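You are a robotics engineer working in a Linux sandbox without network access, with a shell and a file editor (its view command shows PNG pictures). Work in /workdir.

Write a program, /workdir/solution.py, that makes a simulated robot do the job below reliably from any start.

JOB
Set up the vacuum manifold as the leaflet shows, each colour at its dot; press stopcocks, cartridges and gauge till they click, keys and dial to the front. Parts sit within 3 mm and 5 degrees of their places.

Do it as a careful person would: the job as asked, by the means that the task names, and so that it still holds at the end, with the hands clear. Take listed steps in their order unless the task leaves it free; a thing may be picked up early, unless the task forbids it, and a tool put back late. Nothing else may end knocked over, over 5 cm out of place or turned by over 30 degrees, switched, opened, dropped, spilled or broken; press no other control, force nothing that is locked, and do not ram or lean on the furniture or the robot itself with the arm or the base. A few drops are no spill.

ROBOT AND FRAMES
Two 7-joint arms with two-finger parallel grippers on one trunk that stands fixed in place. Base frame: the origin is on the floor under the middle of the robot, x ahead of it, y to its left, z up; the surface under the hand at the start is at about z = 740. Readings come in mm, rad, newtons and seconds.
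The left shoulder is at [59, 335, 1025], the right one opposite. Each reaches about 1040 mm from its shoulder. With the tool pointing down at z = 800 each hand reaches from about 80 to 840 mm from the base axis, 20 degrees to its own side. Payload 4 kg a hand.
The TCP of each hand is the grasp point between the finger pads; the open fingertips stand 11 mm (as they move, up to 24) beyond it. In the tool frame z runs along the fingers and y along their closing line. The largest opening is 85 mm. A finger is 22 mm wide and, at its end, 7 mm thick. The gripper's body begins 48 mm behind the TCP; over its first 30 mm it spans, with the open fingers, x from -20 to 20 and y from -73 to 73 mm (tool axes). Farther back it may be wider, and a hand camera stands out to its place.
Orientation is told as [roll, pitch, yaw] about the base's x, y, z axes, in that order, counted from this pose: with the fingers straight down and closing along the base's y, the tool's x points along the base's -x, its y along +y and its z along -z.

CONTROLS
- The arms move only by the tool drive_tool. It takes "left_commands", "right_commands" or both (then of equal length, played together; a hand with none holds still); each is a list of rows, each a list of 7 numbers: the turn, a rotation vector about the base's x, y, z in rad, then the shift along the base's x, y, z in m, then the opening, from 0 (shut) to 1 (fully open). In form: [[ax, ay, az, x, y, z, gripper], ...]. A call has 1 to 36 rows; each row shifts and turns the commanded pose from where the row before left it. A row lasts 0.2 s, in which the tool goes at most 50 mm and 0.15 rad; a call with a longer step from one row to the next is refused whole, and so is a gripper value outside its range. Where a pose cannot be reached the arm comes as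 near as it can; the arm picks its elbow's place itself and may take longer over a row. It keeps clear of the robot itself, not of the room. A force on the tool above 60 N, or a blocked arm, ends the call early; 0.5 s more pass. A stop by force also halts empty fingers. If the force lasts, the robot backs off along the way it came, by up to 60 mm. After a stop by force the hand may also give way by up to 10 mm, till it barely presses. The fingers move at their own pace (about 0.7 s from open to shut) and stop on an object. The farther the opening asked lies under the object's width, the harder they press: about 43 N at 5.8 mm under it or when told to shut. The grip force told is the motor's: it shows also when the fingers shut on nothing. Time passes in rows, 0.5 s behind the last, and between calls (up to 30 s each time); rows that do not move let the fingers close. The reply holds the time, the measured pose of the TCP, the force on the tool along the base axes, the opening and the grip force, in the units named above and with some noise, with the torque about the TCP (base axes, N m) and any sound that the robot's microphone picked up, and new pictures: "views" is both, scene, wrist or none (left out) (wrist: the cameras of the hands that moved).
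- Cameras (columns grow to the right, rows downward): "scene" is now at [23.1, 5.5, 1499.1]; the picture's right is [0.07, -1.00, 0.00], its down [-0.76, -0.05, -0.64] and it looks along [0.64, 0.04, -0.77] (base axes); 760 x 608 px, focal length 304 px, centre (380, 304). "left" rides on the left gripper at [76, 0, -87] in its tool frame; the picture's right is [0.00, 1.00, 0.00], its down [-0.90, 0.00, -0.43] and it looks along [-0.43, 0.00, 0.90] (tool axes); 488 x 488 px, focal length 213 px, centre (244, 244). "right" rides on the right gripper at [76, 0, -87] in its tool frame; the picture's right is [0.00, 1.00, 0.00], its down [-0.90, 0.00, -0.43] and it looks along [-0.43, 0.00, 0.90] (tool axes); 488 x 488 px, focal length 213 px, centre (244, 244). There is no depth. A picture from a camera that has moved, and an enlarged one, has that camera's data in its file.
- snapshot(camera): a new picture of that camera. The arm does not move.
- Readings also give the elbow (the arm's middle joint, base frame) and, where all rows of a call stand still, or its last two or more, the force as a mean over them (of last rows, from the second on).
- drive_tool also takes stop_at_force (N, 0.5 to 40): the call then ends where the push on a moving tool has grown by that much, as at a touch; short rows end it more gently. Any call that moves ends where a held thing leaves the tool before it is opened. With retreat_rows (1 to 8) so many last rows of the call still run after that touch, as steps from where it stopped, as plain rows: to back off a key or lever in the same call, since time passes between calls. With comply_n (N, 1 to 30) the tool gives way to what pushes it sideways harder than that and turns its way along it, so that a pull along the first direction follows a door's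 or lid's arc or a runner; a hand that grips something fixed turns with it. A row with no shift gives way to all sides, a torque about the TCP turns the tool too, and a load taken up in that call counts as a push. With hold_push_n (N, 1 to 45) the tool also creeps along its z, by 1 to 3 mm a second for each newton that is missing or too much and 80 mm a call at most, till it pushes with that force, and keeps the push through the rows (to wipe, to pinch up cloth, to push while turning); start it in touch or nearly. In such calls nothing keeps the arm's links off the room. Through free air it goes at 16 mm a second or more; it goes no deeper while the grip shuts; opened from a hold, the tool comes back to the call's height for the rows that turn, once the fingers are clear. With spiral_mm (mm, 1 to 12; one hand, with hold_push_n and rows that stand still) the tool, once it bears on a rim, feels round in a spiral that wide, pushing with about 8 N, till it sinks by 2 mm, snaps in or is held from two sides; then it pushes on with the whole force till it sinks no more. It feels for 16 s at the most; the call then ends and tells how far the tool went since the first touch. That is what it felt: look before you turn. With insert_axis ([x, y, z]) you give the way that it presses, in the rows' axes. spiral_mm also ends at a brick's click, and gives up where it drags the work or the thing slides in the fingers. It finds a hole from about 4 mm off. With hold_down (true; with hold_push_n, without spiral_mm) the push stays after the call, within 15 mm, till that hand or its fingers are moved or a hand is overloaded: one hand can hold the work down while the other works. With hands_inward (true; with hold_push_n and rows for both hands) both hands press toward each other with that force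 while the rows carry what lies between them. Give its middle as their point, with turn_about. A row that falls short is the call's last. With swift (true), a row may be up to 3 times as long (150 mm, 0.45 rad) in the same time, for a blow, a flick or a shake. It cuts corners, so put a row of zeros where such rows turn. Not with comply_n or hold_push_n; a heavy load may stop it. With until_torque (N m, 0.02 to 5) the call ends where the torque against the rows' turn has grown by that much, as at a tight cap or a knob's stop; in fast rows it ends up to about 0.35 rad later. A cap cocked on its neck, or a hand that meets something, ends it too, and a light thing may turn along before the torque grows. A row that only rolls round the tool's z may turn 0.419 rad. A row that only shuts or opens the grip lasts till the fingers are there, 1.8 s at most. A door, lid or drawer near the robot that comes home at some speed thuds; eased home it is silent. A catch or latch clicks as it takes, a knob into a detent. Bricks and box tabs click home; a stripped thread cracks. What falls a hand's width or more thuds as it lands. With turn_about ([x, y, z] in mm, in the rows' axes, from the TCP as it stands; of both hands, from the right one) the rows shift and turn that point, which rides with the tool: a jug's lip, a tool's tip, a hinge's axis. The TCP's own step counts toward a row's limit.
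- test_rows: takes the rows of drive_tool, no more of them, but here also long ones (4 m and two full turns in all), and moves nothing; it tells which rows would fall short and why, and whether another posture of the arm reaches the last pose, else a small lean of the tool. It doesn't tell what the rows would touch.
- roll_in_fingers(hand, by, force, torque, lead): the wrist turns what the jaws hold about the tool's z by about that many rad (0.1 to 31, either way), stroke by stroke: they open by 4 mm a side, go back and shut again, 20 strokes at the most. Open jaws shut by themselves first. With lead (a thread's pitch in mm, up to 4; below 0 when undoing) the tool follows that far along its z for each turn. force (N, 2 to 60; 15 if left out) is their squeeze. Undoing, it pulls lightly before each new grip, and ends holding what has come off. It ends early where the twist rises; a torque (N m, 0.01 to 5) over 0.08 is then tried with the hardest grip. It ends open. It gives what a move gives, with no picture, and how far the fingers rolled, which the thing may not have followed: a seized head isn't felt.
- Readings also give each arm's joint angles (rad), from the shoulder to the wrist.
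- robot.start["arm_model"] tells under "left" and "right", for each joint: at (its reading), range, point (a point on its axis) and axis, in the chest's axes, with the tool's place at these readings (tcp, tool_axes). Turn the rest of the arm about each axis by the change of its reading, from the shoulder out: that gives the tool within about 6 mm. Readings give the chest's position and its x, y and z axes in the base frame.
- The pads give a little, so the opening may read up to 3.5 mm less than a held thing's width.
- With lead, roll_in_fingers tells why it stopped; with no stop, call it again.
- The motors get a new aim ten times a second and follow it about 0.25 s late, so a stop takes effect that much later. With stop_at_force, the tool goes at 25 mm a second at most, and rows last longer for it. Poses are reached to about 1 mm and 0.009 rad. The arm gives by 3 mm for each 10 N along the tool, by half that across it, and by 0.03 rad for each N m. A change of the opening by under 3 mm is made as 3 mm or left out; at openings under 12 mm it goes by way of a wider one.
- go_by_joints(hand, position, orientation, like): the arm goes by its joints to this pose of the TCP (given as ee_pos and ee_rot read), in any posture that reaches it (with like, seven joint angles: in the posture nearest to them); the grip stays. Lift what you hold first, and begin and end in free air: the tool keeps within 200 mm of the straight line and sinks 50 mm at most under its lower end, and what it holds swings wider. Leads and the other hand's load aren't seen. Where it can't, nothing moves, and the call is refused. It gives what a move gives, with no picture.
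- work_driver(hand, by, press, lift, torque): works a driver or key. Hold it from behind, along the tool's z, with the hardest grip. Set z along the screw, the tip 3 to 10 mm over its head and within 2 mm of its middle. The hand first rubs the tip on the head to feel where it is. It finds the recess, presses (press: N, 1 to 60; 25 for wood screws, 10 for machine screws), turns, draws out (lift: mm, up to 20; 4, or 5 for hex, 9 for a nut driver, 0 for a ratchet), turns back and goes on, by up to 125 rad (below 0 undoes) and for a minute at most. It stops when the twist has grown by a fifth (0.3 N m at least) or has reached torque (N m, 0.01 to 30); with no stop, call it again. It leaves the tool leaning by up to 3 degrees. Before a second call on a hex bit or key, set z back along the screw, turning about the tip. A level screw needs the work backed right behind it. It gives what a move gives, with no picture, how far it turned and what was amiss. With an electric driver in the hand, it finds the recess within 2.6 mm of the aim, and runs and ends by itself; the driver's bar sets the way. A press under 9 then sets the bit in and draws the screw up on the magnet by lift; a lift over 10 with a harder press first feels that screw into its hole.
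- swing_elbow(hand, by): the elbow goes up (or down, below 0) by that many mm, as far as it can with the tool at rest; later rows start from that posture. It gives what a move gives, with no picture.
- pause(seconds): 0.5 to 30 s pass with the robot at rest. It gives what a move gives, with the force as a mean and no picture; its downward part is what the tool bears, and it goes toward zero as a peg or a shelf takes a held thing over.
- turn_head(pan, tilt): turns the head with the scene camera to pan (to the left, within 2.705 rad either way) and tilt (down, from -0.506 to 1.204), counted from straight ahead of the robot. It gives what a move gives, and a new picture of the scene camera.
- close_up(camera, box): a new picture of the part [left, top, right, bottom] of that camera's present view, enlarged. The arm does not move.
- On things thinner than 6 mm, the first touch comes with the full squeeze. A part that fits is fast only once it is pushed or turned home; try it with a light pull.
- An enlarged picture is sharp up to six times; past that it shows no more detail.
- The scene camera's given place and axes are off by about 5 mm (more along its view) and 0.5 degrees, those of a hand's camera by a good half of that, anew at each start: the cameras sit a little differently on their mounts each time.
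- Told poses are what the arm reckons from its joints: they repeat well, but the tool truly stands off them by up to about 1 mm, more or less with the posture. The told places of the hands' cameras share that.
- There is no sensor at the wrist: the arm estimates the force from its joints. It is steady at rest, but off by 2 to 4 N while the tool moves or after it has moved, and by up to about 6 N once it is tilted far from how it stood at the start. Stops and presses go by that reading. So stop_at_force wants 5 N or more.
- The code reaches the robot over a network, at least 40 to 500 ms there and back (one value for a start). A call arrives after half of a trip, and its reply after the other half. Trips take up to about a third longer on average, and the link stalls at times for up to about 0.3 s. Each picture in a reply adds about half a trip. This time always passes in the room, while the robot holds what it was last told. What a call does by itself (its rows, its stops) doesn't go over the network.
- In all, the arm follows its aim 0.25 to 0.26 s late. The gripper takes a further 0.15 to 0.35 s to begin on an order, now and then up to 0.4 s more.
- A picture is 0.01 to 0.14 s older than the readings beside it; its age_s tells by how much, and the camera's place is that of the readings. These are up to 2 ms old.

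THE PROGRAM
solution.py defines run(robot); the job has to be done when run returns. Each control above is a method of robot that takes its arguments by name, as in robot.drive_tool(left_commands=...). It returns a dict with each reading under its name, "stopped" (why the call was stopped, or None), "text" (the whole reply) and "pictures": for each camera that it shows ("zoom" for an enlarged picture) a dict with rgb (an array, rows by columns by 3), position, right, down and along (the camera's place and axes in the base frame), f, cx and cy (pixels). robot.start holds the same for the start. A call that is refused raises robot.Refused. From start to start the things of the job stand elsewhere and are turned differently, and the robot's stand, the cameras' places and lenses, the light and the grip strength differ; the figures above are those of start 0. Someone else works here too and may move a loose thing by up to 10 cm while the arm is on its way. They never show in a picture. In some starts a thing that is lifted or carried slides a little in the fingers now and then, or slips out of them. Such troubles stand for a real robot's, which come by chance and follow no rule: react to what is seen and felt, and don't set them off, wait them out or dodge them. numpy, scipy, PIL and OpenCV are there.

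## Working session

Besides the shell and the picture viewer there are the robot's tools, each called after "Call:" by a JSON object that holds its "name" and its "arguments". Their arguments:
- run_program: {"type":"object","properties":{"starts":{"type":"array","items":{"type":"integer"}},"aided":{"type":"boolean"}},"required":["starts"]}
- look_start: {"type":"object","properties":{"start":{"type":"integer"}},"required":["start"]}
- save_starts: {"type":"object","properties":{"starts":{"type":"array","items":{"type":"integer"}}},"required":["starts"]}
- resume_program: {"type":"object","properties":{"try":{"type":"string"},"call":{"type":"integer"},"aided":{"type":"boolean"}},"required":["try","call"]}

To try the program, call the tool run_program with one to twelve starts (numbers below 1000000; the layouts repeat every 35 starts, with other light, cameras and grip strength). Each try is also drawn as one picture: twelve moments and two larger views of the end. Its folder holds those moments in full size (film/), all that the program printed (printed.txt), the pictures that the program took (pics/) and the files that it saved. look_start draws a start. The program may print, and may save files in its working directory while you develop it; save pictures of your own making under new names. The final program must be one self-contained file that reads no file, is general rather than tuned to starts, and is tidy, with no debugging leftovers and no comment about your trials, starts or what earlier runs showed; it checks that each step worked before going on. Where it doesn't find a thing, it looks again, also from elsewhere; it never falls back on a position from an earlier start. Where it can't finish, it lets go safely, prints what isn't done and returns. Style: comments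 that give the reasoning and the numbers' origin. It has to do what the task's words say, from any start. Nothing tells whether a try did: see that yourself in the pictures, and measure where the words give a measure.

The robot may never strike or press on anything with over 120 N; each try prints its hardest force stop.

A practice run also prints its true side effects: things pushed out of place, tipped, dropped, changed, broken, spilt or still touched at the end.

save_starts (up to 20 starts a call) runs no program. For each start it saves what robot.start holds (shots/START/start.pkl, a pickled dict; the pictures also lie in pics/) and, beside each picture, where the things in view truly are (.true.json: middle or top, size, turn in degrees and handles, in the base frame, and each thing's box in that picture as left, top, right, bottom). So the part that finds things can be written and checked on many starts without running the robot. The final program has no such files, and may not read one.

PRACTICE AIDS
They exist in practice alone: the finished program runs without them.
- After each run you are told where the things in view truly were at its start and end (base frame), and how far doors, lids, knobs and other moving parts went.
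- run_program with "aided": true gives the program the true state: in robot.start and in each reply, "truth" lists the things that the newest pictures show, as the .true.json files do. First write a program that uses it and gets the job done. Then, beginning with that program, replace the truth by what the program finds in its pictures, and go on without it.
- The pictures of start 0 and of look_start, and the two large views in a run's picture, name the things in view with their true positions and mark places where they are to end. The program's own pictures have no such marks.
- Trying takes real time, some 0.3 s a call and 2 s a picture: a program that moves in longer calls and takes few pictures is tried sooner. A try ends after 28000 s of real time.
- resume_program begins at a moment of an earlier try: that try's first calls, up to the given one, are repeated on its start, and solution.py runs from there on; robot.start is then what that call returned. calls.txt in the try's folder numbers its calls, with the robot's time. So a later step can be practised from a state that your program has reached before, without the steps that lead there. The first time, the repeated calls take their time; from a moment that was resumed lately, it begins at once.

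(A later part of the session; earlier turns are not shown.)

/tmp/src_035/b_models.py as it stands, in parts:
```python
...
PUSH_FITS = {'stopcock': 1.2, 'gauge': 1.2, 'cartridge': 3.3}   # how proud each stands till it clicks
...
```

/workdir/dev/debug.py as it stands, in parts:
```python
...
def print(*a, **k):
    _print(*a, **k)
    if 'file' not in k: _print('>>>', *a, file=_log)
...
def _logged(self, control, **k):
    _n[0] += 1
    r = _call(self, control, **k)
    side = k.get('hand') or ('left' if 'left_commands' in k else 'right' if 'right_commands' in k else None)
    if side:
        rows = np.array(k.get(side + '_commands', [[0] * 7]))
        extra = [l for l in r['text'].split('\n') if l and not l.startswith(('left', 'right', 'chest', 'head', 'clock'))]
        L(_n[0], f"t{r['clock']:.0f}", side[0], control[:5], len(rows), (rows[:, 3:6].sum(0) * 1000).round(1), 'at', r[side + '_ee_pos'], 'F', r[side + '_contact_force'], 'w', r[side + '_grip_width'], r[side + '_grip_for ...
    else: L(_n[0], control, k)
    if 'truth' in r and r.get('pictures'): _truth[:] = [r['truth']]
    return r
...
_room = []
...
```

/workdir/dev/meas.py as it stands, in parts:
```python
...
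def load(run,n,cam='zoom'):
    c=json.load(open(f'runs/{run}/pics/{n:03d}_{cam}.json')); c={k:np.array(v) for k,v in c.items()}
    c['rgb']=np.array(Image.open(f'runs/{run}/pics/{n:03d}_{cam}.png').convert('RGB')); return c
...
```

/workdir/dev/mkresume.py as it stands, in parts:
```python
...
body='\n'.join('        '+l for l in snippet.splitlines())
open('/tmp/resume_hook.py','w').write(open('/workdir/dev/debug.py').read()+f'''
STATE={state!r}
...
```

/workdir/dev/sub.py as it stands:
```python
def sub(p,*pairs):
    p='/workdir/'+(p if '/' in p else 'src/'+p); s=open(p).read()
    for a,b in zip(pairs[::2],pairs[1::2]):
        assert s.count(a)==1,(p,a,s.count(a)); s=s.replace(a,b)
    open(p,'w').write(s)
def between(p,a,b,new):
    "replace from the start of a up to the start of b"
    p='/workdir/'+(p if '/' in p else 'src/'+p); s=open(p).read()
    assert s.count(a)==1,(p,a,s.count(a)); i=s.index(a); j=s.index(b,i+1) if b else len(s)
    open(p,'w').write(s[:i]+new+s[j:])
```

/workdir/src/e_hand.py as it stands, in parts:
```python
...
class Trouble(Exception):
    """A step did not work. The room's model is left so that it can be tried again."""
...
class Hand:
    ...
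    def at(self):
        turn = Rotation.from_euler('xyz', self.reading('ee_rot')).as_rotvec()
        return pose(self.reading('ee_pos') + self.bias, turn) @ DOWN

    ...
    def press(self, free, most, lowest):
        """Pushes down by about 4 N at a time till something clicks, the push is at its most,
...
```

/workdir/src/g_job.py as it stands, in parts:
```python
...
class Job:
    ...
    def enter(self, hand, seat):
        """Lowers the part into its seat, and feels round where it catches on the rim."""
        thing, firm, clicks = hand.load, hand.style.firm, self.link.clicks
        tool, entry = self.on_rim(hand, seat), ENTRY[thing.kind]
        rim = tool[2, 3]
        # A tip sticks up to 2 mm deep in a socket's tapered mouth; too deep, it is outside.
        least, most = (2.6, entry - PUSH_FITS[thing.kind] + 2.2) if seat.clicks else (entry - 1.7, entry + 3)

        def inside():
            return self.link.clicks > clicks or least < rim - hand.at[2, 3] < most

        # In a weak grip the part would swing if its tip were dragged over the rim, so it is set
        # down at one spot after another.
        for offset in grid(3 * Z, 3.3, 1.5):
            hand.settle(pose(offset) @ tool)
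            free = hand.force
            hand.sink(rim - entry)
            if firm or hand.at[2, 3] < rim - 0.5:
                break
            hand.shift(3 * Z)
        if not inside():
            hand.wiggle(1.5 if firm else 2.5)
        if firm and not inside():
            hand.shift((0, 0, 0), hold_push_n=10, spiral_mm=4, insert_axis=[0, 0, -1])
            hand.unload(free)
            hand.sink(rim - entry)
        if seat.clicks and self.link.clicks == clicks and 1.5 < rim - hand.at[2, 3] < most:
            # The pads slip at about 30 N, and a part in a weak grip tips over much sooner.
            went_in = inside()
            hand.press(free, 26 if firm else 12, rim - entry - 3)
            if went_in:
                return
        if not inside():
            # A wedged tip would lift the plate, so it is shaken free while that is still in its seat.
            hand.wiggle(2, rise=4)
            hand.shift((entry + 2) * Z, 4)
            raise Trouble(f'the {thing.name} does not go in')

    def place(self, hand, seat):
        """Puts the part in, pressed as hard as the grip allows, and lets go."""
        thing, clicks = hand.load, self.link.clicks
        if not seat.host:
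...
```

```bash
cd /workdir; grep -v "fit key" runs/025_start8/log.txt | awk '/^446 /,/^480 /' | cut -c1-170; echo; grep -v "fit key" runs/023_start7/log.txt | awk '/^376 /,/^402 /' | cut -c1-170
```

```text
446 t838 l drive 2 [0. 0. 4.] at [460.2, 195.2, 916.3] F [0.7, -0.3, -0.8] w 15.5 39.8
447 close_up {'camera': 'left', 'box': [131, 185, 329, 383]}
   fit plate q0.83 d [ 0.1 -0.4  0. ] [ 0.  0. -0.] at [462.7 192.4 819. ] 169.4 | err [-1.3  1.4  0. ] yaw 0 tilt 0/0
   fit blue cartridge q0.17 d [-0.3  0.2 -0. ] [-0.  0. -0.] at [447.  190.6 873.4] 79.5 | err [-2.1  0.7 -0.6] yaw 0 tilt 0/0
   fit blue cartridge q0.23 d [-4.3 -2.1  0. ] [ 0.  -0.1  0. ] at [443.  188.3 873.4] 79.5 | err [-6.1 -1.6 -0.6] yaw 0 tilt 0/0
   fit blue cartridge q0.23 d [8.6 2.6 0. ] [ 2.6 -7.3  0. ] at [455.8 193.  873.4] 79.7 | err [ 2.8  1.7 -0.9] yaw 0 tilt 8/0
== enter left cpu95
   rim [462.2 199.6 912.9]
448 t839 l drive 1 [ 2.   4.4 -0.4] at [462.4, 198.6, 916.4] F [-0.2, -1.4, -0.2] w 15.5 39.6
449 t840 l drive 1 [-0.2  1.  -0.5] at [461.8, 200.1, 916.0] F [0.7, -1.9, -1.4] w 15.5 40.0
450 t842 l drive 13 [  0.    0.  -22.1] at [462.4, 199.7, 912.0] F [0.4, -0.7, 0.2] w 15.5 39.8 q [0.159, 0.826, 0.094, 1.257, -0.321, 1.677, -0.344] stopped in row 6 (le
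== wiggle cpu95
451 t846 l drive 18 [  0.   0. -12.] at [463.0, 200.0, 909.6] F [-0.3, -0.7, 18.4] w 15.5 40.0 q [0.155, 0.834, 0.091, 1.25, -0.323, 1.681, -0.339]
452 t847 l drive 2 [0.  0.  9.6] at [462.5, 199.9, 909.8] F [1.7, -2.0, -1.2] w 15.5 40.3
== press cpu95
453 t848 l drive 2 [ 0.2 -0.  -3. ] at [462.5, 199.9, 909.7] F [0.7, -1.6, 4.5] w 15.5 39.9
454 t849 l drive 2 [ 0.  0. -3.] at [462.6, 200.0, 909.7] F [0.1, -1.1, 10.4] w 15.5 39.8
455 t850 l drive 2 [-0.2  0.1 -3. ] at [462.7, 200.0, 909.6] F [-0.3, -0.9, 16.5] w 15.5 39.6
456 t851 l drive 2 [-0.3  0.1 -3. ] at [462.8, 200.0, 909.2] F [-0.9, -0.4, 22.0] w 15.5 40.0
457 t852 l drive 2 [-0.4  0.2 -3. ] at [462.5, 200.2, 908.6] F [1.4, -1.1, 26.3] w 15.5 39.8
458 t853 l drive 2 [ 0.7 -0.  13.8] at [462.3, 200.4, 908.8] F [0.7, -2.2, 0.6] w 15.5 39.6
459 t854 l drive 1 [0. 0. 0.] at [462.3, 200.4, 908.8] F [0.5, -1.1, 0.4] w 26.5 0.1
460 t856 l drive 5 [ 0.   0.  57.1] at [462.0, 200.8, 965.8] F [0.7, -0.8, -1.2] w 26.5 0.0
== check blue cartridge cpu95
461 t859 l drive 11 [-12.8 -55.9 -11.8] at [448.9, 144.9, 954.0] F [0.8, 1.0, 0.0] w 26.5 0.1
462 close_up {'camera': 'left', 'box': [120, 111, 282, 273]}
   fit plate q0.62 d [0.2 1.8 0. ] [0.  0.  0.7] at [463.  194.1 819. ] 170.1 | err [-1.   2.1  0. ] yaw 1 tilt 0/0
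   search plate 21 0.01 [458.7 189.4 819. ]
   fit blue cartridge q0.70 d [-0.2 -0.5  4.3] [-0.2  0.3  0.1] at [449.2 196.  867.3] 80.2 | err [-0.6  1.1  0.3] yaw 0 tilt 0/1
   check True
== push_home blue cartridge cpu96
463 t866 l drive 30 [ 0.5 51.6 15.3] at [450.1, 195.9, 969.2] F [1.0, 1.5, -2.6] w 0.0 32.5 q [0.096, 0.346, -0.312, 1.717, 0.117, 1.098, 1.309]
464 close_up {'camera': 'left', 'box': [158, 146, 327, 315]}
   fit plate q0.65 d [-0.7 -0.5  0. ] [ 0.   0.  -0.1] at [462.3 193.6 819. ] 170.0 | err [-1.7  1.6  0. ] yaw 1 tilt 0/0
   search plate 21 0.36 [463.  194.1 819. ]
   fit plate q0.65 d [-0.7 -0.5  0. ] [ 0.   0.  -0.1] at [462.3 193.6 819. ] 170.0 | err [-1.7  1.6  0. ] yaw 1 tilt 0/0
465 t868 l drive 1 [-1.4  0.1 -7.9] at [449.5, 197.0, 961.4] F [0.8, 0.6, -2.0] w 0.0 32.1
466 t869 l drive 1 [-0.8 -1.  -0.1] at [448.3, 195.5, 961.4] F [-0.5, 0.2, -1.4] w 0.0 31.8
467 t871 l drive 13 [  0.    0.  -24.1] at [448.0, 195.0, 952.6] F [-1.4, 1.1, -0.1] w 0.0 32.5 q [0.101, 0.361, -0.309, 1.754, 0.124, 1.047, 1.288] stopped in row 8 (lef
== press cpu97
468 t872 l drive 2 [-0.1  0.1 -3. ] at [448.3, 195.3, 952.5] F [-1.8, 0.5, 4.7] w 0.0 29.9
469 t873 l drive 2 [-0.4 -0.1 -3. ] at [448.4, 195.0, 952.4] F [-1.4, 1.0, 9.7] w 0.0 30.4
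470 t874 l drive 2 [-0.4  0.1 -3. ] at [448.5, 194.7, 952.4] F [-1.6, 1.5, 15.0] w 0.0 29.5
471 t875 l drive 2 [-0.5  0.4 -3. ] at [449.0, 194.8, 952.5] F [-2.2, 1.2, 20.5] w 0.0 29.9
472 t876 l drive 2 [-0.9  0.3 -3. ] at [449.2, 194.6, 952.4] F [-1.7, 2.5, 26.4] w 0.0 29.8
473 t877 l drive 2 [-0.9  0.6 -3. ] at [447.2, 195.0, 948.9] F [-0.5, 2.1, 26.8] w 0.0 30.1 heard: snap
474 t878 l drive 2 [ 2.3 -1.3 14.3] at [447.5, 195.2, 949.1] F [0.2, 0.3, -0.1] w 0.0 30.4
475 t880 l drive 3 [ 0.  0. 20.] at [447.5, 195.6, 969.0] F [-0.5, 0.5, -2.1] w 0.0 31.8
== check blue cartridge cpu97
476 t886 l drive 30 [  1.2 -49.6 -15. ] at [448.4, 146.4, 953.5] F [1.5, 0.4, -0.9] w 0.0 31.6 q [0.552, 0.562, 0.213, 1.44, -0.12, 1.419, -1.026]
477 close_up {'camera': 'left', 'box': [120, 111, 282, 273]}
   fit plate q0.66 d [0.7 0.2 0. ] [ 0.  0. -0.] at [463.  193.8 819. ] 170.0 | err [-1.   1.8  0. ] yaw 1 tilt 0/0
   search plate 21 0.08 [462.3 193.6 819. ]
   fit blue cartridge q0.76 d [-0.1 -0.3  0.7] [ 0.2 -0.1  0.1] at [449.3 195.9 863.7] 80.1 | err [-0.8  0.8  0.7] yaw 0 tilt 0/0
   check True
== install green cartridge cpu97
== pick green cartridge cpu97
== plan green cartridge cpu97
   plan left cost 1.8 width (15, 27) lean 30 direct
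478 t890 l drive 11 [  93.2 -163.2  -74. ] at [541.1, -17.5, 879.2] F [-0.6, 0.5, -1.3] w 26.9 0.1
479 snapshot {'camera': 'left'}
   fit green cartridge q0.21 d [0.3 0.6 0. ] [ 0.   0.  -0.1] at [541.9 -16.3 748.5] 105.5 | err [ 3.9  0.7 -0.5] yaw 0 tilt 0/0
   search green cartridge 121 0.51 [537.6 -15.8 748.5]
   fit green cartridge q0.78 d [-0.4 -0.5  0. ] [ 0.  0. -0.] at [537.2 -16.3 748.5] 105.6 | err [-0.8  0.7 -0.5] yaw 0 tilt 0/0
== plan green cartridge cpu97
   plan left cost 1.8 width (15, 27) lean 30 direct
480 t892 l drive 5 [  2.1  11.8 -30. ] at [542.7, -6.1, 849.3] F [0.9, 0.0, -1.1] w 26.9 0.0

376 t680 r drive 1 [-0.2 -2.6 -1. ] at [457.5, 111.3, 981.5] F [-0.6, -2.1, -1.0] w 19.8 45.1
377 t682 r drive 8 [  0.    0.  -37.7] at [457.0, 111.2, 942.9] F [-0.7, -0.2, 0.6] w 19.8 45.0
378 close_up {'camera': 'right', 'box': [158, 170, 320, 332]}
   fit plate q0.71 d [0.  0.2 0. ] [0.  0.  0.1] at [499.   89.8 819. ] 150.3 | err [0.  0.8 0. ] yaw -1 tilt 0/0
   search plate 21 0.34 [499.   89.6 819. ]
   fit plate q0.72 d [0.  0.2 0. ] [0.  0.  0.1] at [499.   89.8 819. ] 150.4 | err [0.  0.8 0. ] yaw -1 tilt 0/0
   fit black cartridge q0.63 d [-0.1  0.1 -0.2] [-0.  0. -0.] at [457.1 113.4 874.4] -120.2 
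   fit black cartridge q0.62 d [-0.1  0.1 -0.5] [ 0.1 -0.1  0. ] at [457.1 113.4 874. ] -120.2 
== enter right cpu46
379 t684 r drive 1 [0.3 0.2 0.1] at [457.0, 111.3, 943.4] F [-0.8, -0.3, 0.4] w 19.8 44.9
380 t686 r drive 8 [  0.    0.  -15.4] at [458.6, 111.9, 939.2] F [-1.4, 0.6, 0.7] w 19.8 44.6 stopped in row 7 (right hand): the force on the tool changed by as much as 
== wiggle cpu46
381 t690 r drive 18 [  0.  -0. -12.] at [459.3, 113.1, 937.8] F [-1.2, 0.0, 14.8] w 19.8 44.9 q [0.721, 0.782, -0.258, 1.063, 0.195, 1.312, 0.099]
382 t691 r drive 2 [ 0.   0.  10.6] at [458.1, 111.9, 938.1] F [1.5, 1.1, 0.7] w 19.8 44.7
383 t708 r drive 1 [0. 0. 0.] at [456.7, 113.2, 935.1] F [-3.9, -0.9, 6.5] w 19.8 45.0 the right tool went since the first touch: [-1.6, 1.2, -3.0]
384 t709 r drive 1 [0.  0.  3.8] at [457.9, 112.8, 934.9] F [-2.6, 0.1, 2.9] w 19.8 45.1
385 t710 r drive 1 [-0.6 -1.4  0. ] at [457.5, 111.7, 935.0] F [-1.4, 1.8, 1.7] w 19.8 44.6
== press cpu46
386 t711 r drive 2 [-0.1  0.3 -3. ] at [457.6, 111.8, 935.0] F [-2.3, 0.8, 5.1] w 19.8 45.1
387 t712 r drive 2 [-0.3  0.1 -3. ] at [457.5, 112.0, 934.9] F [-2.1, -1.1, 9.6] w 19.8 44.2
388 t713 r drive 2 [-0.2 -0.3 -3. ] at [457.5, 111.9, 934.7] F [-3.1, -1.1, 13.5] w 19.8 44.8
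389 t714 r drive 2 [0.6 0.1 8.7] at [457.7, 111.8, 934.7] F [-2.0, 1.1, 2.4] w 19.8 44.8
390 t716 r drive 1 [0. 0. 0.] at [457.7, 111.7, 934.7] F [-0.8, -1.2, -0.9] w 28.5 0.0
391 t717 r drive 3 [ 0.   0.  29.3] at [458.7, 110.2, 963.2] F [-0.5, -1.0, 0.0] w 28.5 0.1
== push_home black cartridge cpu46
392 t721 r drive 17 [ -38.7 -440.2   36.8] at [419.5, -329.5, 999.3] F [-1.0, -0.2, 0.5] w 28.5 0.1 q [0.03, 0.175, 0.037, 1.824, -0.005, 1.143, 0.01]
393 t725 l drive 17 [  77.5 -446.6  -32.1] at [457.2, 112.7, 969.2] F [0.3, -0.5, -0.3] w 0.0 32.7 q [0.792, 0.424, 0.428, 1.606, -0.187, 1.154, 0.197]
394 close_up {'camera': 'left', 'box': [166, 150, 328, 312]}
   fit plate q0.77 d [ 0.1 -1.2  0. ] [0.  0.  0.5] at [499.2  88.6 819. ] 150.9 | err [ 0.2 -0.4  0. ] yaw -0 tilt 0/0
   search plate 21 0.19 [497.   89.8 819. ]
   fit plate q0.68 d [ 2.2 -1.2  0. ] [0.  0.  3.6] at [499.2  88.6 819. ] 150.9 | err [ 0.2 -0.4  0. ] yaw -0 tilt 0/0
395 t727 l drive 1 [ 0.2 -0.9 -9.9] at [457.6, 112.9, 958.8] F [1.3, -0.1, 0.0] w 0.0 32.9
396 t727 l drive 1 [-0.2 -1.1  0.5] at [457.7, 111.2, 959.2] F [1.1, -0.4, 0.0] w 0.0 32.6
397 t728 l drive 1 [-0.3  0.6  0.1] at [457.8, 111.3, 959.1] F [0.5, -0.8, 0.1] w 0.0 32.5
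398 t730 l drive 8 [  0.   0. -15.] at [457.1, 110.8, 955.0] F [0.9, -0.4, 0.6] w 0.0 32.8 stopped in row 6 (left hand): the force on the tool changed by as much as was a
== press cpu47
399 t731 l drive 2 [ 0.1  0.1 -3. ] at [457.6, 111.2, 955.0] F [0.6, -0.7, 5.1] w 0.0 33.3
400 t732 l drive 2 [-0.3 -0.2 -3. ] at [457.5, 110.3, 954.9] F [0.2, -0.2, 10.2] w 0.0 35.2
401 t733 l drive 2 [-0.3  0.4 -3. ] at [458.0, 111.3, 954.8] F [-0.2, -0.2, 15.4] w 0.0 34.5
402 t734 l drive 2 [-0.6 -0.2 -3. ] at [458.1, 110.8, 954.5] F [-0.6, 0.0, 20.4] w 0.0 35.1
```

```bash
cd /workdir; grep -v "fit key" runs/023_start7/log.txt | awk '/^402 /,/^408 /' | cut -c1-170; python3 dev/depths.py 025,035,037 'stopcock|gauge|vial' | cut -c1-170
```

```text
402 t734 l drive 2 [-0.6 -0.2 -3. ] at [458.1, 110.8, 954.5] F [-0.6, 0.0, 20.4] w 0.0 35.1
403 t735 l drive 2 [-0.8  0.1 -3. ] at [457.6, 110.5, 953.3] F [-1.6, -0.6, 22.7] w 0.0 35.2
404 t736 l drive 2 [-0.6  0.2 -3. ] at [457.0, 110.4, 952.6] F [-1.7, -0.4, 27.4] w 0.0 34.6
405 t738 l drive 2 [-0.3  0.3 -3. ] at [456.1, 109.6, 948.6] F [-2.9, -1.8, 26.9] w 0.0 34.7 heard: snap
406 t738 l drive 2 [ 1.8 -1.8 14.6] at [456.3, 110.8, 948.8] F [0.0, -2.0, 1.1] w 0.0 34.6
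407 t740 l drive 3 [ 0.  0. 20.] at [456.1, 110.9, 968.6] F [1.2, -1.3, -0.5] w 0.0 32.9
>>> black cartridge pushed True
== check right black cartridge cpu47
408 t744 l drive 18 [-76.1 449.1  31.4] at [380.2, 560.2, 999.5] F [1.1, -1.3, -0.9] w 0.0 32.7 q [0.016, 0.311, 0.852, 1.744, -0.255, 1.203, 0.297]
025_start8 47 red vial l w18 8° d: 18.2(0.4,0.0) 
025_start8 74 black vial r w18 23° d: 4.3(0.6,-0.4) w4.3/18N ^4.1 S18.1 18.1(0.8,-1.9) 
025_start8 103 blue vial l w18 7° d: 18.1(-0.1,0.2) 
025_start8 130 green vial l w18 0° d: 18.2(0.1,0.0) 
025_start8 154 yellow vial l w18 0° d: 18.1(0.6,-0.4) 
025_start8 228 red stopcock l w13.6 0° d: 6.3(-0.5,0.4) 6.4/6 6.5/11 6.6/16 7.6/19 SNAP ^7.6 
025_start8 256 green stopcock l w13.6 0° d: 6.0(-0.3,0.2) 6.0/4 6.1/10 6.2/16 6.3/21 7.4/26 SNAP ^7.3 
025_start8 283 yellow stopcock l w13.6 0° d: 1.6(0.4,0.2) w7.4/10N SNAP ^7.3 
025_start8 307 black stopcock l w13.6 7° d: 6.1(-0.2,0.2) 6.2/6 6.3/13 6.4/19 7.3/23 SNAP ^7.3 
025_start8 337 blue stopcock r w13.6 0° r: 7.4(0.2,0.5) 
025_start8 358 blue stopcock l w13.6 0° d: 6.2(-0.2,0.3) 6.2/6 6.3/12 6.4/17 7.6/24 SNAP ^7.6 
025_start8 388 gauge r w16 15° d: 7.8(-0.3,1.3) 7.8/7 7.9/12 8.0/16 9.4/19 SNAP ^9.4 
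035_start1 73 red vial l w18 8° d: 2.2(-0.2,-0.3) w14.2/-0N S17.6 17.7(-1.9,-0.2) 
035_start1 99 green vial l w18 8° d: 18.0(0.0,0.2) 
035_start1 123 yellow vial l w18 30° d: 17.8(-0.9,-0.2) 
035_start1 148 black vial l w18 0° d: 18.0(0.0,-0.3) 
035_start1 168 blue vial r w18 0° d: 18.1(0.4,0.7) 
035_start1 239 red stopcock r w13.6 0° d: 1.1(0.4,0.3) w8.0/10N SNAP ^7.7 
035_start1 263 green stopcock r w13.6 0° d: 6.4(0.2,0.0) 6.5/6 6.5/11 6.6/16 6.7/20 6.8/25 7.5/27 SNAP ^7.5 
035_start1 316 yellow stopcock l w13.6 45° r: 6.9(0.7,-0.3) 
035_start1 334 yellow stopcock l w13.6 0° d: 1.4(0.2,0.1) w8.7/11N SNAP 
035_start1 360 black stopcock r w13.6 0° d: 6.2(0.5,0.4) 6.3/4 6.4/8 6.4/13 6.5/17 6.6/21 7.4/24 SNAP ^7.4 
035_start1 390 blue stopcock r w13.6 38° r: 7.5(0.1,0.4) 
035_start1 413 blue stopcock l w13.6 0° d: 1.6(0.4,-0.2) w7.3/12N SNAP ^7.2 
035_start1 504 gauge r w44 52° r: 8.7(0.1,0.2) 
035_start1 523 gauge r w16 8° d: 7.7(0.4,0.1) 7.8/4 7.9/8 8.0/12 8.9/16 SNAP ^8.8 
037_start7 49 yellow vial l w18 38° d: 3.6(0.1,-1.1) w4.0/22N ^3.9 S17.4 17.4(-1.1,-3.4) 
037_start7 80 red vial r w18 30° d: 3.7(0.6,-0.7) w15.8/-3N S17.4 17.4(-0.2,-2.2) 
037_start7 107 blue vial l w18 8° d: 17.9(0.4,-1.3) 
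037_start7 134 green vial r w18 30° d: 17.5(0.8,-0.7) 
037_start7 161 black vial l w18 23° d: 1.8(0.0,-0.8) w4.4/20N ^4.4 S18.1 18.1(-1.4,1.4) 
037_start7 245 red stopcock l w13.6 15° d: 6.0(0.2,-0.2) 6.1/4 6.2/8 6.2/13 6.3/17 7.2/20 SNAP ^7.1 
037_start7 272 green stopcock l w13.6 7° d: 1.7(0.6,-0.7) w7.3/11N SNAP ^7.3 
037_start7 298 yellow stopcock r w13.6 1° r: 6.9(0.5,-1.0) 
037_start7 319 yellow stopcock r w13.6 0° d: 5.7(1.8,-1.2) 5.8/5 5.9/10 6.0/13 6.9/16 SNAP ^6.9 
037_start7 344 black stopcock r w13.6 8° d: 1.3(0.4,-1.8) w5.5/11N ^5.5 5.6/5 5.6/9 5.6/14 5.7/18 5.7/21 5.8/25 6.9/27 SNAP ^6.7 
037_start7 376 blue stopcock r w13.6 0° r: 6.7(1.9,-0.6) 
037_start7 396 blue stopcock r w13.6 0° d: 2.0(0.8,-1.4) w7.4/10N SNAP ^7.4 
037_start7 420 gauge r w16 15° d: 7.2(1.1,-1.2) 7.3/6 7.4/10 7.6/14 8.6/18 SNAP ^8.5 
```

```bash
cd /workdir; cat > /tmp/e.py <<'E'
exec(open('/workdir/dev/sub.py').read())
sub('g_job.py','''        # A tip sticks up to 2 mm deep in a socket's tapered mouth; too deep, it is outside.
        least, most = (2.6, entry - PUSH_FITS[thing.kind] + 2.2) if seat.clicks else (entry - 1.7, entry + 3)

        def inside():
            return self.link.clicks > clicks or least < rim - hand.at[2, 3] < most
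''','''        # A tight tip sticks up to 2 mm short of where its catch begins; too deep, it is outside.
        depth, slack = (entry - PUSH_FITS[thing.kind], 2.2) if seat.clicks else (entry + 0.5, 2.5)

        def inside():
            return self.link.clicks > clicks or abs(rim - hand.at[2, 3] - depth) < slack
''',
'''        if seat.clicks and self.link.clicks == clicks and 1.5 < rim - hand.at[2, 3] < most:
            # The pads slip at about 30 N, and a part in a weak grip tips over much sooner.
            went_in = inside()
            hand.press(free, 26 if firm else 12, rim - entry - 3)
            if went_in:
                return
''','',
'''            raise Trouble(f'the {thing.name} does not go in')
''','''            raise Trouble(f'the {thing.name} does not go in')
        if seat.clicks and self.link.clicks == clicks:
            # The pads slip at about 30 N, and a part in a weak grip tips over much sooner.
            hand.press(free, 26 if firm else 12, rim - entry - 3)
''')
sub('dev/debug.py',"'at', r[side + '_ee_pos'],","'at', (np.array(r[side + '_ee_pos']) + (_room[0].hands[side == 'right'].bias if _room else 0)).round(1).tolist(),")
E
python3 /tmp/e.py; dev/build.sh dev/debug.py; sed -n '/def enter/,/def place/p' src/g_job.py
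```

```text
2173 solution.py
    def enter(self, hand, seat):
        """Lowers the part into its seat, and feels round where it catches on the rim."""
        thing, firm, clicks = hand.load, hand.style.firm, self.link.clicks
        tool, entry = self.on_rim(hand, seat), ENTRY[thing.kind]
        rim = tool[2, 3]
        # A tight tip sticks up to 2 mm short of where its catch begins; too deep, it is outside.
        depth, slack = (entry - PUSH_FITS[thing.kind], 2.2) if seat.clicks else (entry + 0.5, 2.5)

        def inside():
            return self.link.clicks > clicks or abs(rim - hand.at[2, 3] - depth) < slack

        # In a weak grip the part would swing if its tip were dragged over the rim, so it is set
        # down at one spot after another.
        for offset in grid(3 * Z, 3.3, 1.5):
            hand.settle(pose(offset) @ tool)
            free = hand.force
            hand.sink(rim - entry)
            if firm or hand.at[2, 3] < rim - 0.5:
                break
            hand.shift(3 * Z)
        if not inside():
            hand.wiggle(1.5 if firm else 2.5)
        if firm and not inside():
            hand.shift((0, 0, 0), hold_push_n=10, spiral_mm=4, insert_axis=[0, 0, -1])
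            hand.unload(free)
            hand.sink(rim - entry)
        if not inside():
            # A wedged tip would lift the plate, so it is shaken free while that is still in its seat.
            hand.wiggle(2, rise=4)
            hand.shift((entry + 2) * Z, 4)
            raise Trouble(f'the {thing.name} does not go in')
        if seat.clicks and self.link.clicks == clicks:
            # The pads slip at about 30 N, and a part in a weak grip tips over much sooner.
            hand.press(free, 26 if firm else 12, rim - entry - 3)

    def place(self, hand, seat):
```

Call:
{"name": "run_program", "arguments": {"starts": [7,3,9,17], "aided": true}}

```text
start 7: the program ran to its end; ended at 2461 s after 1247 calls; force stops 0; side effects: none; picture: runs/038_start7/film.png
truly, at the start (base frame, mm): manifold base middle [490.0, 95.0, 759.0], turned 151.0 degrees; red catch vial middle [721.0, 23.0, 766.0], turned -121.0 degrees; yellow catch vial middle [805.0, 58.0, 766.0], turned -124.0 degrees; green catch vial middle [771.0, -30.0, 766.0], turned -173.0 degrees; blue catch vial middle [726.0, 241.0, 766.0], turned -90.0 degrees; black catch vial middle [767.0, 264.0, 766.0], turned -163.0 degrees; glass chamber middle [546.0, 381.0, 775.0], turned -62.0 degrees; manifold top plate middle [762.0, 453.0, 754.0], turned -2.0 degrees; red luer stopcock middle [566.0, -186.0, 765.0], turned -108.0 degrees; red silica cartridge middle [713.0, -320.0, 780.0], turned -74.0 degrees; yellow luer stopcock middle [540.0, -266.0, 765.0], turned -108.0 degrees; yellow silica cartridge middle [689.0, -239.0, 780.0], turned -74.0 degrees; green luer stopcock middle [579.0, -146.0, 765.0], turned -108.0 degrees; green silica cartridge middle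 [677.0, -199.0, 780.0], turned -74.0 degrees; blue luer stopcock middle [527.0, -306.0, 765.0], turned -108.0 degrees; blue silica cartridge middle [665.0, -158.0, 780.0], turned -74.0 degrees
truly, at the end (base frame, mm): manifold base middle [491.0, 95.0, 759.0], turned 151.0 degrees; red catch vial middle [577.0, 47.0, 787.0], turned -133.0 degrees; yellow catch vial middle [547.0, 64.0, 787.0], turned 80.0 degrees; green catch vial middle [517.0, 80.0, 787.0], turned 178.0 degrees; glass chamber middle [499.0, 89.0, 789.0], turned -29.0 degrees; manifold top plate middle [498.0, 89.0, 833.0], turned 151.0 degrees; red luer stopcock middle [578.0, 51.0, 854.0], turned 151.0 degrees; red silica cartridge middle [576.0, 45.0, 894.0], turned -17.0 degrees; yellow luer stopcock middle [548.0, 67.0, 854.0], turned 148.0 degrees; yellow silica cartridge middle [545.0, 63.0, 894.0], turned 105.0 degrees; green luer stopcock middle [518.0, 84.0, 854.0], turned 152.0 degrees; green silica cartridge middle [516.0, 79.0, 895.0], turned 116.0 degrees; blue luer stopcock middle [489.0, 101.0, 854.0], turned 151.0 degrees; blue silica cartridge middle [486.0, 96.0, 894.0], turned -62.0 degrees; black luer stopcock middle [459.0, 117.0, 854.0], turned 152.0 degrees; black silica cartridge middle [456.0, 113.0, 894.0], turned -127.0 degrees
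the black cartridge does not sit right
the blue cartridge does not sit right
not found: blue cartridge
not found: blue cartridge
not found: blue cartridge
not found: blue cartridge
not found: blue cartridge
not found: blue cartridge
not found: blue cartridge
not found: blue cartridge
not found: blue cartridge
not done: green cartridge

start 3: the program ran to its end; ended at 165 s after 52 calls; force stops 0; side effects: none; picture: runs/038_start3/film.png
truly, at the start (base frame, mm): manifold base middle [662.0, 209.0, 759.0], turned -94.0 degrees; red catch vial middle [782.0, 310.0, 766.0], turned 153.0 degrees; yellow catch vial middle [792.0, -15.0, 766.0], turned 132.0 degrees; green catch vial middle [691.0, -290.0, 766.0], turned 162.0 degrees; blue catch vial middle [800.0, 367.0, 766.0], turned 141.0 degrees; black catch vial middle [557.0, 299.0, 766.0], turned -99.0 degrees; glass chamber middle [471.0, 540.0, 775.0], turned -123.0 degrees; manifold top plate middle [628.0, 524.0, 754.0], turned -84.0 degrees; red luer stopcock middle [540.0, 11.0, 765.0], turned -88.0 degrees; red silica cartridge middle [678.0, -219.0, 780.0], turned -82.0 degrees; yellow luer stopcock middle [543.0, -73.0, 765.0], turned -88.0 degrees; yellow silica cartridge middle [667.0, -136.0, 780.0], turned -82.0 degrees; green luer stopcock middle [538.0, 53.0, 765.0], turned -88.0 degrees; green silica cartridge middle [661.0, -94.0, 780.0], turned -82.0 degrees; blue luer stopcock middle [544.0, -115.0, 765.0], turned -88.0 degrees; blue silica cartridge middle [655.0, -52.0, 780.0], turned -82.0 degrees
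truly, at the end (base frame, mm): manifold base middle [662.0, 209.0, 759.0], turned -94.0 degrees; red catch vial middle [782.0, 310.0, 766.0], turned 153.0 degrees; yellow catch vial middle [792.0, -15.0, 766.0], turned 132.0 degrees; green catch vial middle [691.0, -290.0, 766.0], turned 162.0 degrees; blue catch vial middle [800.0, 367.0, 766.0], turned 141.0 degrees; black catch vial middle [557.0, 299.0, 766.0], turned -99.0 degrees; glass chamber middle [471.0, 540.0, 775.0], turned -123.0 degrees; manifold top plate middle [628.0, 524.0, 754.0], turned -84.0 degrees; red luer stopcock middle [540.0, 11.0, 765.0], turned -88.0 degrees; red silica cartridge middle [678.0, -219.0, 780.0], turned -82.0 degrees; yellow luer stopcock middle [543.0, -73.0, 765.0], turned -88.0 degrees; yellow silica cartridge middle [667.0, -136.0, 780.0], turned -82.0 degrees; green luer stopcock middle [538.0, 53.0, 765.0], turned -88.0 degrees; green silica cartridge middle [661.0, -94.0, 780.0], turned -82.0 degrees; blue luer stopcock middle [544.0, -115.0, 765.0], turned -88.0 degrees; blue silica cartridge middle [655.0, -52.0, 780.0], turned -82.0 degrees
and): the arm was blocked (upper arm on something outside); the commanded pose is now the measured one)
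the right hand did not get there (stopped in row 4 (right hand): the arm was blocked (upper arm on something outside); the commanded pose is now the measured one)
the right hand did not get there (stopped in row 4 (right hand): the arm was blocked (upper arm on something outside); the commanded pose is now the measured one)
the right hand did not get there (stopped in row 4 (right hand): the arm was blocked (upper arm on something outside); the commanded pose is now the measured one)
the right hand did not get there (stopped in row 4 (right hand): the arm was blocked (upper arm on something outside); the commanded pose is now the measured one)
the right hand did not get there (stopped in row 4 (right hand): the arm was blocked (upper arm on something outside); the commanded pose is now the measured one)
the right hand did not get there (stopped in row 4 (right hand): the arm was blocked (upper arm on something outside); the commanded pose is now the measured one)
the right hand did not get there (stopped in row 4 (right hand): the arm was blocked (upper arm on something outside); the commanded pose is now the measured one)
the right hand did not get there (stopped in row 4 (right hand): the arm was blocked (upper arm on something outside); the commanded pose is now the measured one)
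the right hand did not get there (stopped in row 4 (right hand): the arm was blocked (upper arm on something outside); the commanded pose is now the measured one)
the right hand did not get there (stopped in row 4 (right hand): the arm was blocked (upper arm on something outside); the commanded pose is now the measured one)
the right hand did not get there (stopped in row 4 (right hand): the arm was blocked (upper arm on something outside); the commanded pose is now the measured one)
the right hand did not get there (stopped in row 5 (right hand): the arm was blocked (upper arm on something outside); the commanded pose is now the measured one)
the right hand did not get there (stopped in row 4 (right hand): the arm was blocked (upper arm on something outside); the commanded pose is now the measured one)
gave up on the green vial
not done: red vial, yellow vial, green vial, blue vial, black vial, chamber, plate, red stopcock, yellow stopcock, green stopcock, blue stopcock, black stopcock, gauge, red cartridge, yellow cartridge, green cartridge, blue cartridge, black cartridge

start 9: the program ran to its end; ended at 1357 s after 751 calls; force stops 0; side effects: none; picture: runs/038_start9/film.png
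truly, at the start (base frame, mm): manifold base middle [646.0, 90.0, 759.0], turned -96.0 degrees; red catch vial middle [779.0, 24.0, 766.0], turned -148.0 degrees; yellow catch vial middle [784.0, -63.0, 766.0], turned -72.0 degrees; green catch vial middle [491.0, 120.0, 766.0], turned -46.0 degrees; blue catch vial middle [774.0, 186.0, 766.0], turned -152.0 degrees; black catch vial middle [758.0, 95.0, 766.0], turned 158.0 degrees; glass chamber middle [571.0, 412.0, 775.0], turned -66.0 degrees; manifold top plate middle [849.0, 309.0, 754.0], turned -86.0 degrees; red luer stopcock middle [565.0, -165.0, 765.0], turned -77.0 degrees; red silica cartridge middle [680.0, -345.0, 780.0], turned -90.0 degrees; yellow luer stopcock middle [584.0, -247.0, 765.0], turned -77.0 degrees; yellow silica cartridge middle [681.0, -261.0, 780.0], turned -90.0 degrees; green luer stopcock middle [556.0, -124.0, 765.0], turned -77.0 degrees; green silica cartridge middle [681.0, -219.0, 780.0], turned -90.0 degrees; blue luer stopcock middle [593.0, -288.0, 765.0], turned -77.0 degrees; blue silica cartridge middle [681.0, -177.0, 780.0], turned -90.0 degrees
truly, at the end (base frame, mm): manifold base middle [646.0, 89.0, 759.0], turned -96.0 degrees; glass chamber middle [647.0, 100.0, 789.0], turned -97.0 degrees; manifold top plate middle [647.0, 100.0, 833.0], turned -96.0 degrees; red luer stopcock middle [652.0, 188.0, 854.0], turned -96.0 degrees; red silica cartridge middle [657.0, 188.0, 894.0], turned -95.0 degrees; yellow luer stopcock middle [648.0, 155.0, 854.0], turned -96.0 degrees; yellow silica cartridge middle [653.0, 154.0, 894.0], turned -99.0 degrees; green luer stopcock middle [644.0, 121.0, 854.0], turned -96.0 degrees; green silica cartridge middle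 [649.0, 120.0, 894.0], turned -95.0 degrees; blue luer stopcock middle [641.0, 87.0, 854.0], turned -96.0 degrees; blue silica cartridge middle [646.0, 86.0, 894.0], turned -102.0 degrees; black luer stopcock middle [637.0, 53.0, 854.0], turned -96.0 degrees; black silica cartridge middle [642.0, 53.0, 894.0], turned -23.0 degrees; vacuum gauge middle [637.0, 11.0, 871.0], turned -96.0 degrees; stopcock block middle [583.0, -221.0, 748.0], turned -77.0 degrees; cartridge block middle [680.0, -260.0, 748.0], turned -90.0 degrees
the yellow vial does not go to its place held like this
the plate is not where it was
moved: plate
the black cartridge does not go in
the manifold is set up

start 17: the program ran to its end; ended at 1307 s after 611 calls; force stops 0; side effects: none; picture: runs/038_start17/film.png
truly, at the start (base frame, mm): manifold base middle [422.0, 64.0, 759.0], turned 170.0 degrees; red catch vial middle [453.0, -73.0, 766.0], turned 100.0 degrees; yellow catch vial middle [522.0, 209.0, 766.0], turned 73.0 degrees; green catch vial middle [801.0, -222.0, 766.0], turned -88.0 degrees; blue catch vial middle [660.0, 229.0, 766.0], turned -127.0 degrees; black catch vial middle [733.0, 113.0, 766.0], turned -151.0 degrees; glass chamber middle [411.0, 285.0, 775.0], turned 89.0 degrees; manifold top plate middle [676.0, 422.0, 754.0], turned 22.0 degrees; red luer stopcock middle [531.0, -128.0, 765.0], turned -85.0 degrees; red silica cartridge middle [623.0, -272.0, 780.0], turned -90.0 degrees; yellow luer stopcock middle [538.0, -212.0, 765.0], turned -85.0 degrees; yellow silica cartridge middle [623.0, -188.0, 780.0], turned -90.0 degrees; green luer stopcock middle [527.0, -86.0, 765.0], turned -85.0 degrees; green silica cartridge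 middle [623.0, -146.0, 780.0], turned -90.0 degrees; blue luer stopcock middle [542.0, -253.0, 765.0], turned -85.0 degrees; blue silica cartridge middle [623.0, -104.0, 780.0], turned -90.0 degrees
truly, at the end (base frame, mm): manifold base middle [422.0, 64.0, 759.0], turned 170.0 degrees; glass chamber middle [432.0, 62.0, 789.0], turned -10.0 degrees; manifold top plate middle [433.0, 62.0, 833.0], turned 170.0 degrees; red luer stopcock middle [520.0, 51.0, 854.0], turned 171.0 degrees; red silica cartridge middle [521.0, 45.0, 894.0], turned -26.0 degrees; yellow luer stopcock middle [487.0, 57.0, 854.0], turned 170.0 degrees; yellow silica cartridge middle [487.0, 51.0, 894.0], turned 95.0 degrees; green luer stopcock middle [453.0, 63.0, 854.0], turned 171.0 degrees; green silica cartridge middle [453.0, 58.0, 894.0], turned 125.0 degrees; blue luer stopcock middle [419.0, 69.0, 854.0], turned 174.0 degrees; blue silica cartridge middle [419.0, 64.0, 894.0], turned -177.0 degrees; black luer stopcock middle [386.0, 75.0, 854.0], turned 170.0 degrees; black silica cartridge middle [385.0, 70.0, 894.0], turned -15.0 degrees; vacuum gauge middle [344.0, 77.0, 871.0], turned 170.0 degrees; stopcock block middle [541.0, -185.0, 748.0], turned -85.0 degrees; cartridge block middle [623.0, -188.0, 748.0], turned -90.0 degrees
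the manifold is set up
```

```bash
cd /workdir; grep -v "fit key" runs/038_start3/log.txt | awk '/^33 /,/^42 /' | grep -v "search\|fit" | cut -c1-260; grep -E "^(4|6|2[0-7]) " runs/038_start3/log.txt | cut -c1-200; python3 - <<'E'
import pickle,glob
for f in sorted(glob.glob('/workdir/runs/038_*/ov/033.pkl')+glob.glob('/workdir/runs/038_*/ov/013.pkl')): print(f,pickle.load(open(f,'rb'))['table'])
E
```

```text
33 close_up {'camera': 'scene', 'box': [475, 322, 665, 474]}
== install green vial cpu45
== pick green vial cpu45
== plan green vial cpu45
   plan right cost 3.3 width (18, 26) spot (0, 0, 28) lean 30 direct
34 t121 r drive 22 [ 169.3   88.1 -173.4] at [588.5, -242.3, 826.2] F [-1.6, 1.0, -0.3] w 25.8 0.1 q [0.812, 0.908, 0.649, 1.496, 0.031, 0.904, -1.688]
35 t123 r swing 1 [0 0 0] at [588.8, -242.4, 826.7] F [0.7, 0.0, -0.3] w 25.8 0.1
36 snapshot {'camera': 'right'}
== plan green vial cpu45
   plan right cost 3.0 width (18, 26) spot (0, 0, 28) lean 30 direct
37 t131 r drive 34 [ 98.4 -53.4   3.8] at [667.0, -258.5, 846.3] F [0.1, 1.7, 0.3] w 25.8 0.0 q [-0.436, 0.93, -0.749, 1.395, 0.354, 0.792, 0.527] the right upper arm leant on something, up to 62 N hardest press of base, trunk or arm so far: 62 N stops so far:
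>>> the right hand did not get there (stopped in row 30 (right hand): the arm was blocked (upper arm on something outside); the commanded pose is now the measured one)
== pick green vial cpu45
== plan green vial cpu45
   plan right cost 3.0 width (18, 26) spot (0, 0, 28) lean 30 direct
38 t133 r drive 9 [-76.6 -31.9 -20.3] at [658.6, -259.8, 843.4] F [0.2, -3.5, -1.0] w 25.8 0.1 the right upper arm leant on something, up to 83 N hardest press of base, trunk or arm so far: 78 N stops so far: 2 stopped in row 4 (right hand): the arm was blocke
>>> the right hand did not get there (stopped in row 4 (right hand): the arm was blocked (upper arm on something outside); the commanded pose is now the measured one)
== pick green vial cpu45
== plan green vial cpu45
   plan right cost 3.0 width (18, 26) spot (0, 0, 28) lean 30 direct
39 t134 r drive 8 [-68.2 -30.6 -17.4] at [650.4, -248.0, 842.8] F [0.5, 2.2, 0.6] w 25.8 0.1 the right upper arm leant on something, up to 52 N hardest press of base, trunk or arm so far: 78 N stops so far: 3 stopped in row 4 (right hand): the arm was blocked 
>>> the right hand did not get there (stopped in row 4 (right hand): the arm was blocked (upper arm on something outside); the commanded pose is now the measured one)
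== pick green vial cpu46
== plan green vial cpu46
   plan right cost 3.0 width (18, 26) spot (0, 0, 28) lean 30 direct
40 t137 r drive 8 [-60.  -42.4 -16.8] at [646.1, -239.6, 845.9] F [2.3, 2.3, 0.5] w 25.8 0.0 the right upper arm leant on something, up to 80 N hardest press of base, trunk or arm so far: 78 N stops so far: 4 stopped in row 4 (right hand): the arm was blocked 
>>> the right hand did not get there (stopped in row 4 (right hand): the arm was blocked (upper arm on something outside); the commanded pose is now the measured one)
== pick green vial cpu46
== plan green vial cpu46
   plan right cost 3.0 width (18, 26) spot (0, 0, 28) lean 30 direct
41 t138 r drive 8 [-55.7 -50.8 -19.9] at [640.7, -241.2, 848.4] F [-0.2, 2.1, 1.0] w 25.8 0.1 the right upper arm leant on something, up to 23 N hardest press of base, trunk or arm so far: 78 N stops so far: 5 stopped in row 4 (right hand): the arm was blocked
>>> the right hand did not get there (stopped in row 4 (right hand): the arm was blocked (upper arm on something outside); the commanded pose is now the measured one)
== pick green vial cpu46
== plan green vial cpu46
   plan right cost 3.0 width (18, 26) spot (0, 0, 28) lean 30 direct
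42 t141 r drive 7 [-50.3 -49.2 -22.4] at [633.0, -230.1, 847.3] F [-0.6, 2.6, 1.7] w 25.8 0.1 the right upper arm leant on something, up to 54 N hardest press of base, trunk or arm so far: 78 N stops so far: 6 stopped in row 4 (right hand): the arm was blocked
4 t19 r go_by 1 [0 0 0] at [407.0, -5.0, 1000.3] F [-0.4, 0.8, 0.9] w 85.3 0.1
6 t24 r drive 10 [  12.9 -325.    -0.3] at [419.9, -330.6, 999.6] F [-1.8, 2.9, 0.3] w 85.3 0.0
20 t65 l drive 17 [-229.5  305.8  101.7] at [380.0, 559.7, 999.8] F [1.2, -1.1, 1.2] w 85.3 0.0 q [-0.361, 0.255, 0.339, 1.728, -0.094, 1.176, 0.11]
21 t69 r drive 18 [ 189.3  434.  -100. ] at [609.3, 104.2, 900.5] F [-0.8, 2.2, 0.5] w 85.3 0.0 q [0.775, 0.874, 0.276, 1.021, -0.286, 1.018, -1.079]
22 close_up {'camera': 'right', 'box': [96, 111, 298, 313]}
23 t74 r drive 19 [ 50.4 -48.9  -0.7] at [660.6, 53.7, 900.6] F [-0.5, 1.7, 1.7] w 85.3 0.0 q [0.548, 0.904, 0.003, 0.942, -0.056, 1.033, 0.202]
24 close_up {'camera': 'right', 'box': [0, 12, 259, 271]}
25 t79 r drive 18 [-101.   100.2   -0.8] at [558.8, 154.1, 899.0] F [-1.9, 2.2, 0.2] w 85.3 0.1 q [0.67, 0.88, -0.248, 1.026, 0.253, 1.004, 1.129]
26 close_up {'camera': 'right', 'box': [187, 73, 427, 313]}
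27 t86 r drive 25 [-138.6 -484.3  101. ] at [419.7, -330.0, 999.4] F [-0.3, -0.3, 0.8] w 85.3 0.0 q [0.206, 0.175, 0.246, 1.824, -0.047, 1.15, 0.049]
/workdir/runs/038_start17/ov/013.pkl [[ 300 -450]
 [ 960  680]]
/workdir/runs/038_start17/ov/033.pkl [[ 185. -595.]
 [ 960.  750.]]
/workdir/runs/038_start3/ov/013.pkl [[ 300 -450]
 [ 960  680]]
/workdir/runs/038_start3/ov/033.pkl [[ 265. -495.]
 [ 960.  855.]]
/workdir/runs/038_start7/ov/013.pkl [[ 300 -450]
 [ 960  680]]
/workdir/runs/038_start7/ov/033.pkl [[ 230. -605.]
 [ 960.  770.]]
/workdir/runs/038_start9/ov/013.pkl [[ 300 -450]
 [ 960  680]]
/workdir/runs/038_start9/ov/033.pkl [[ 275. -590.]
 [ 960.  750.]]
```

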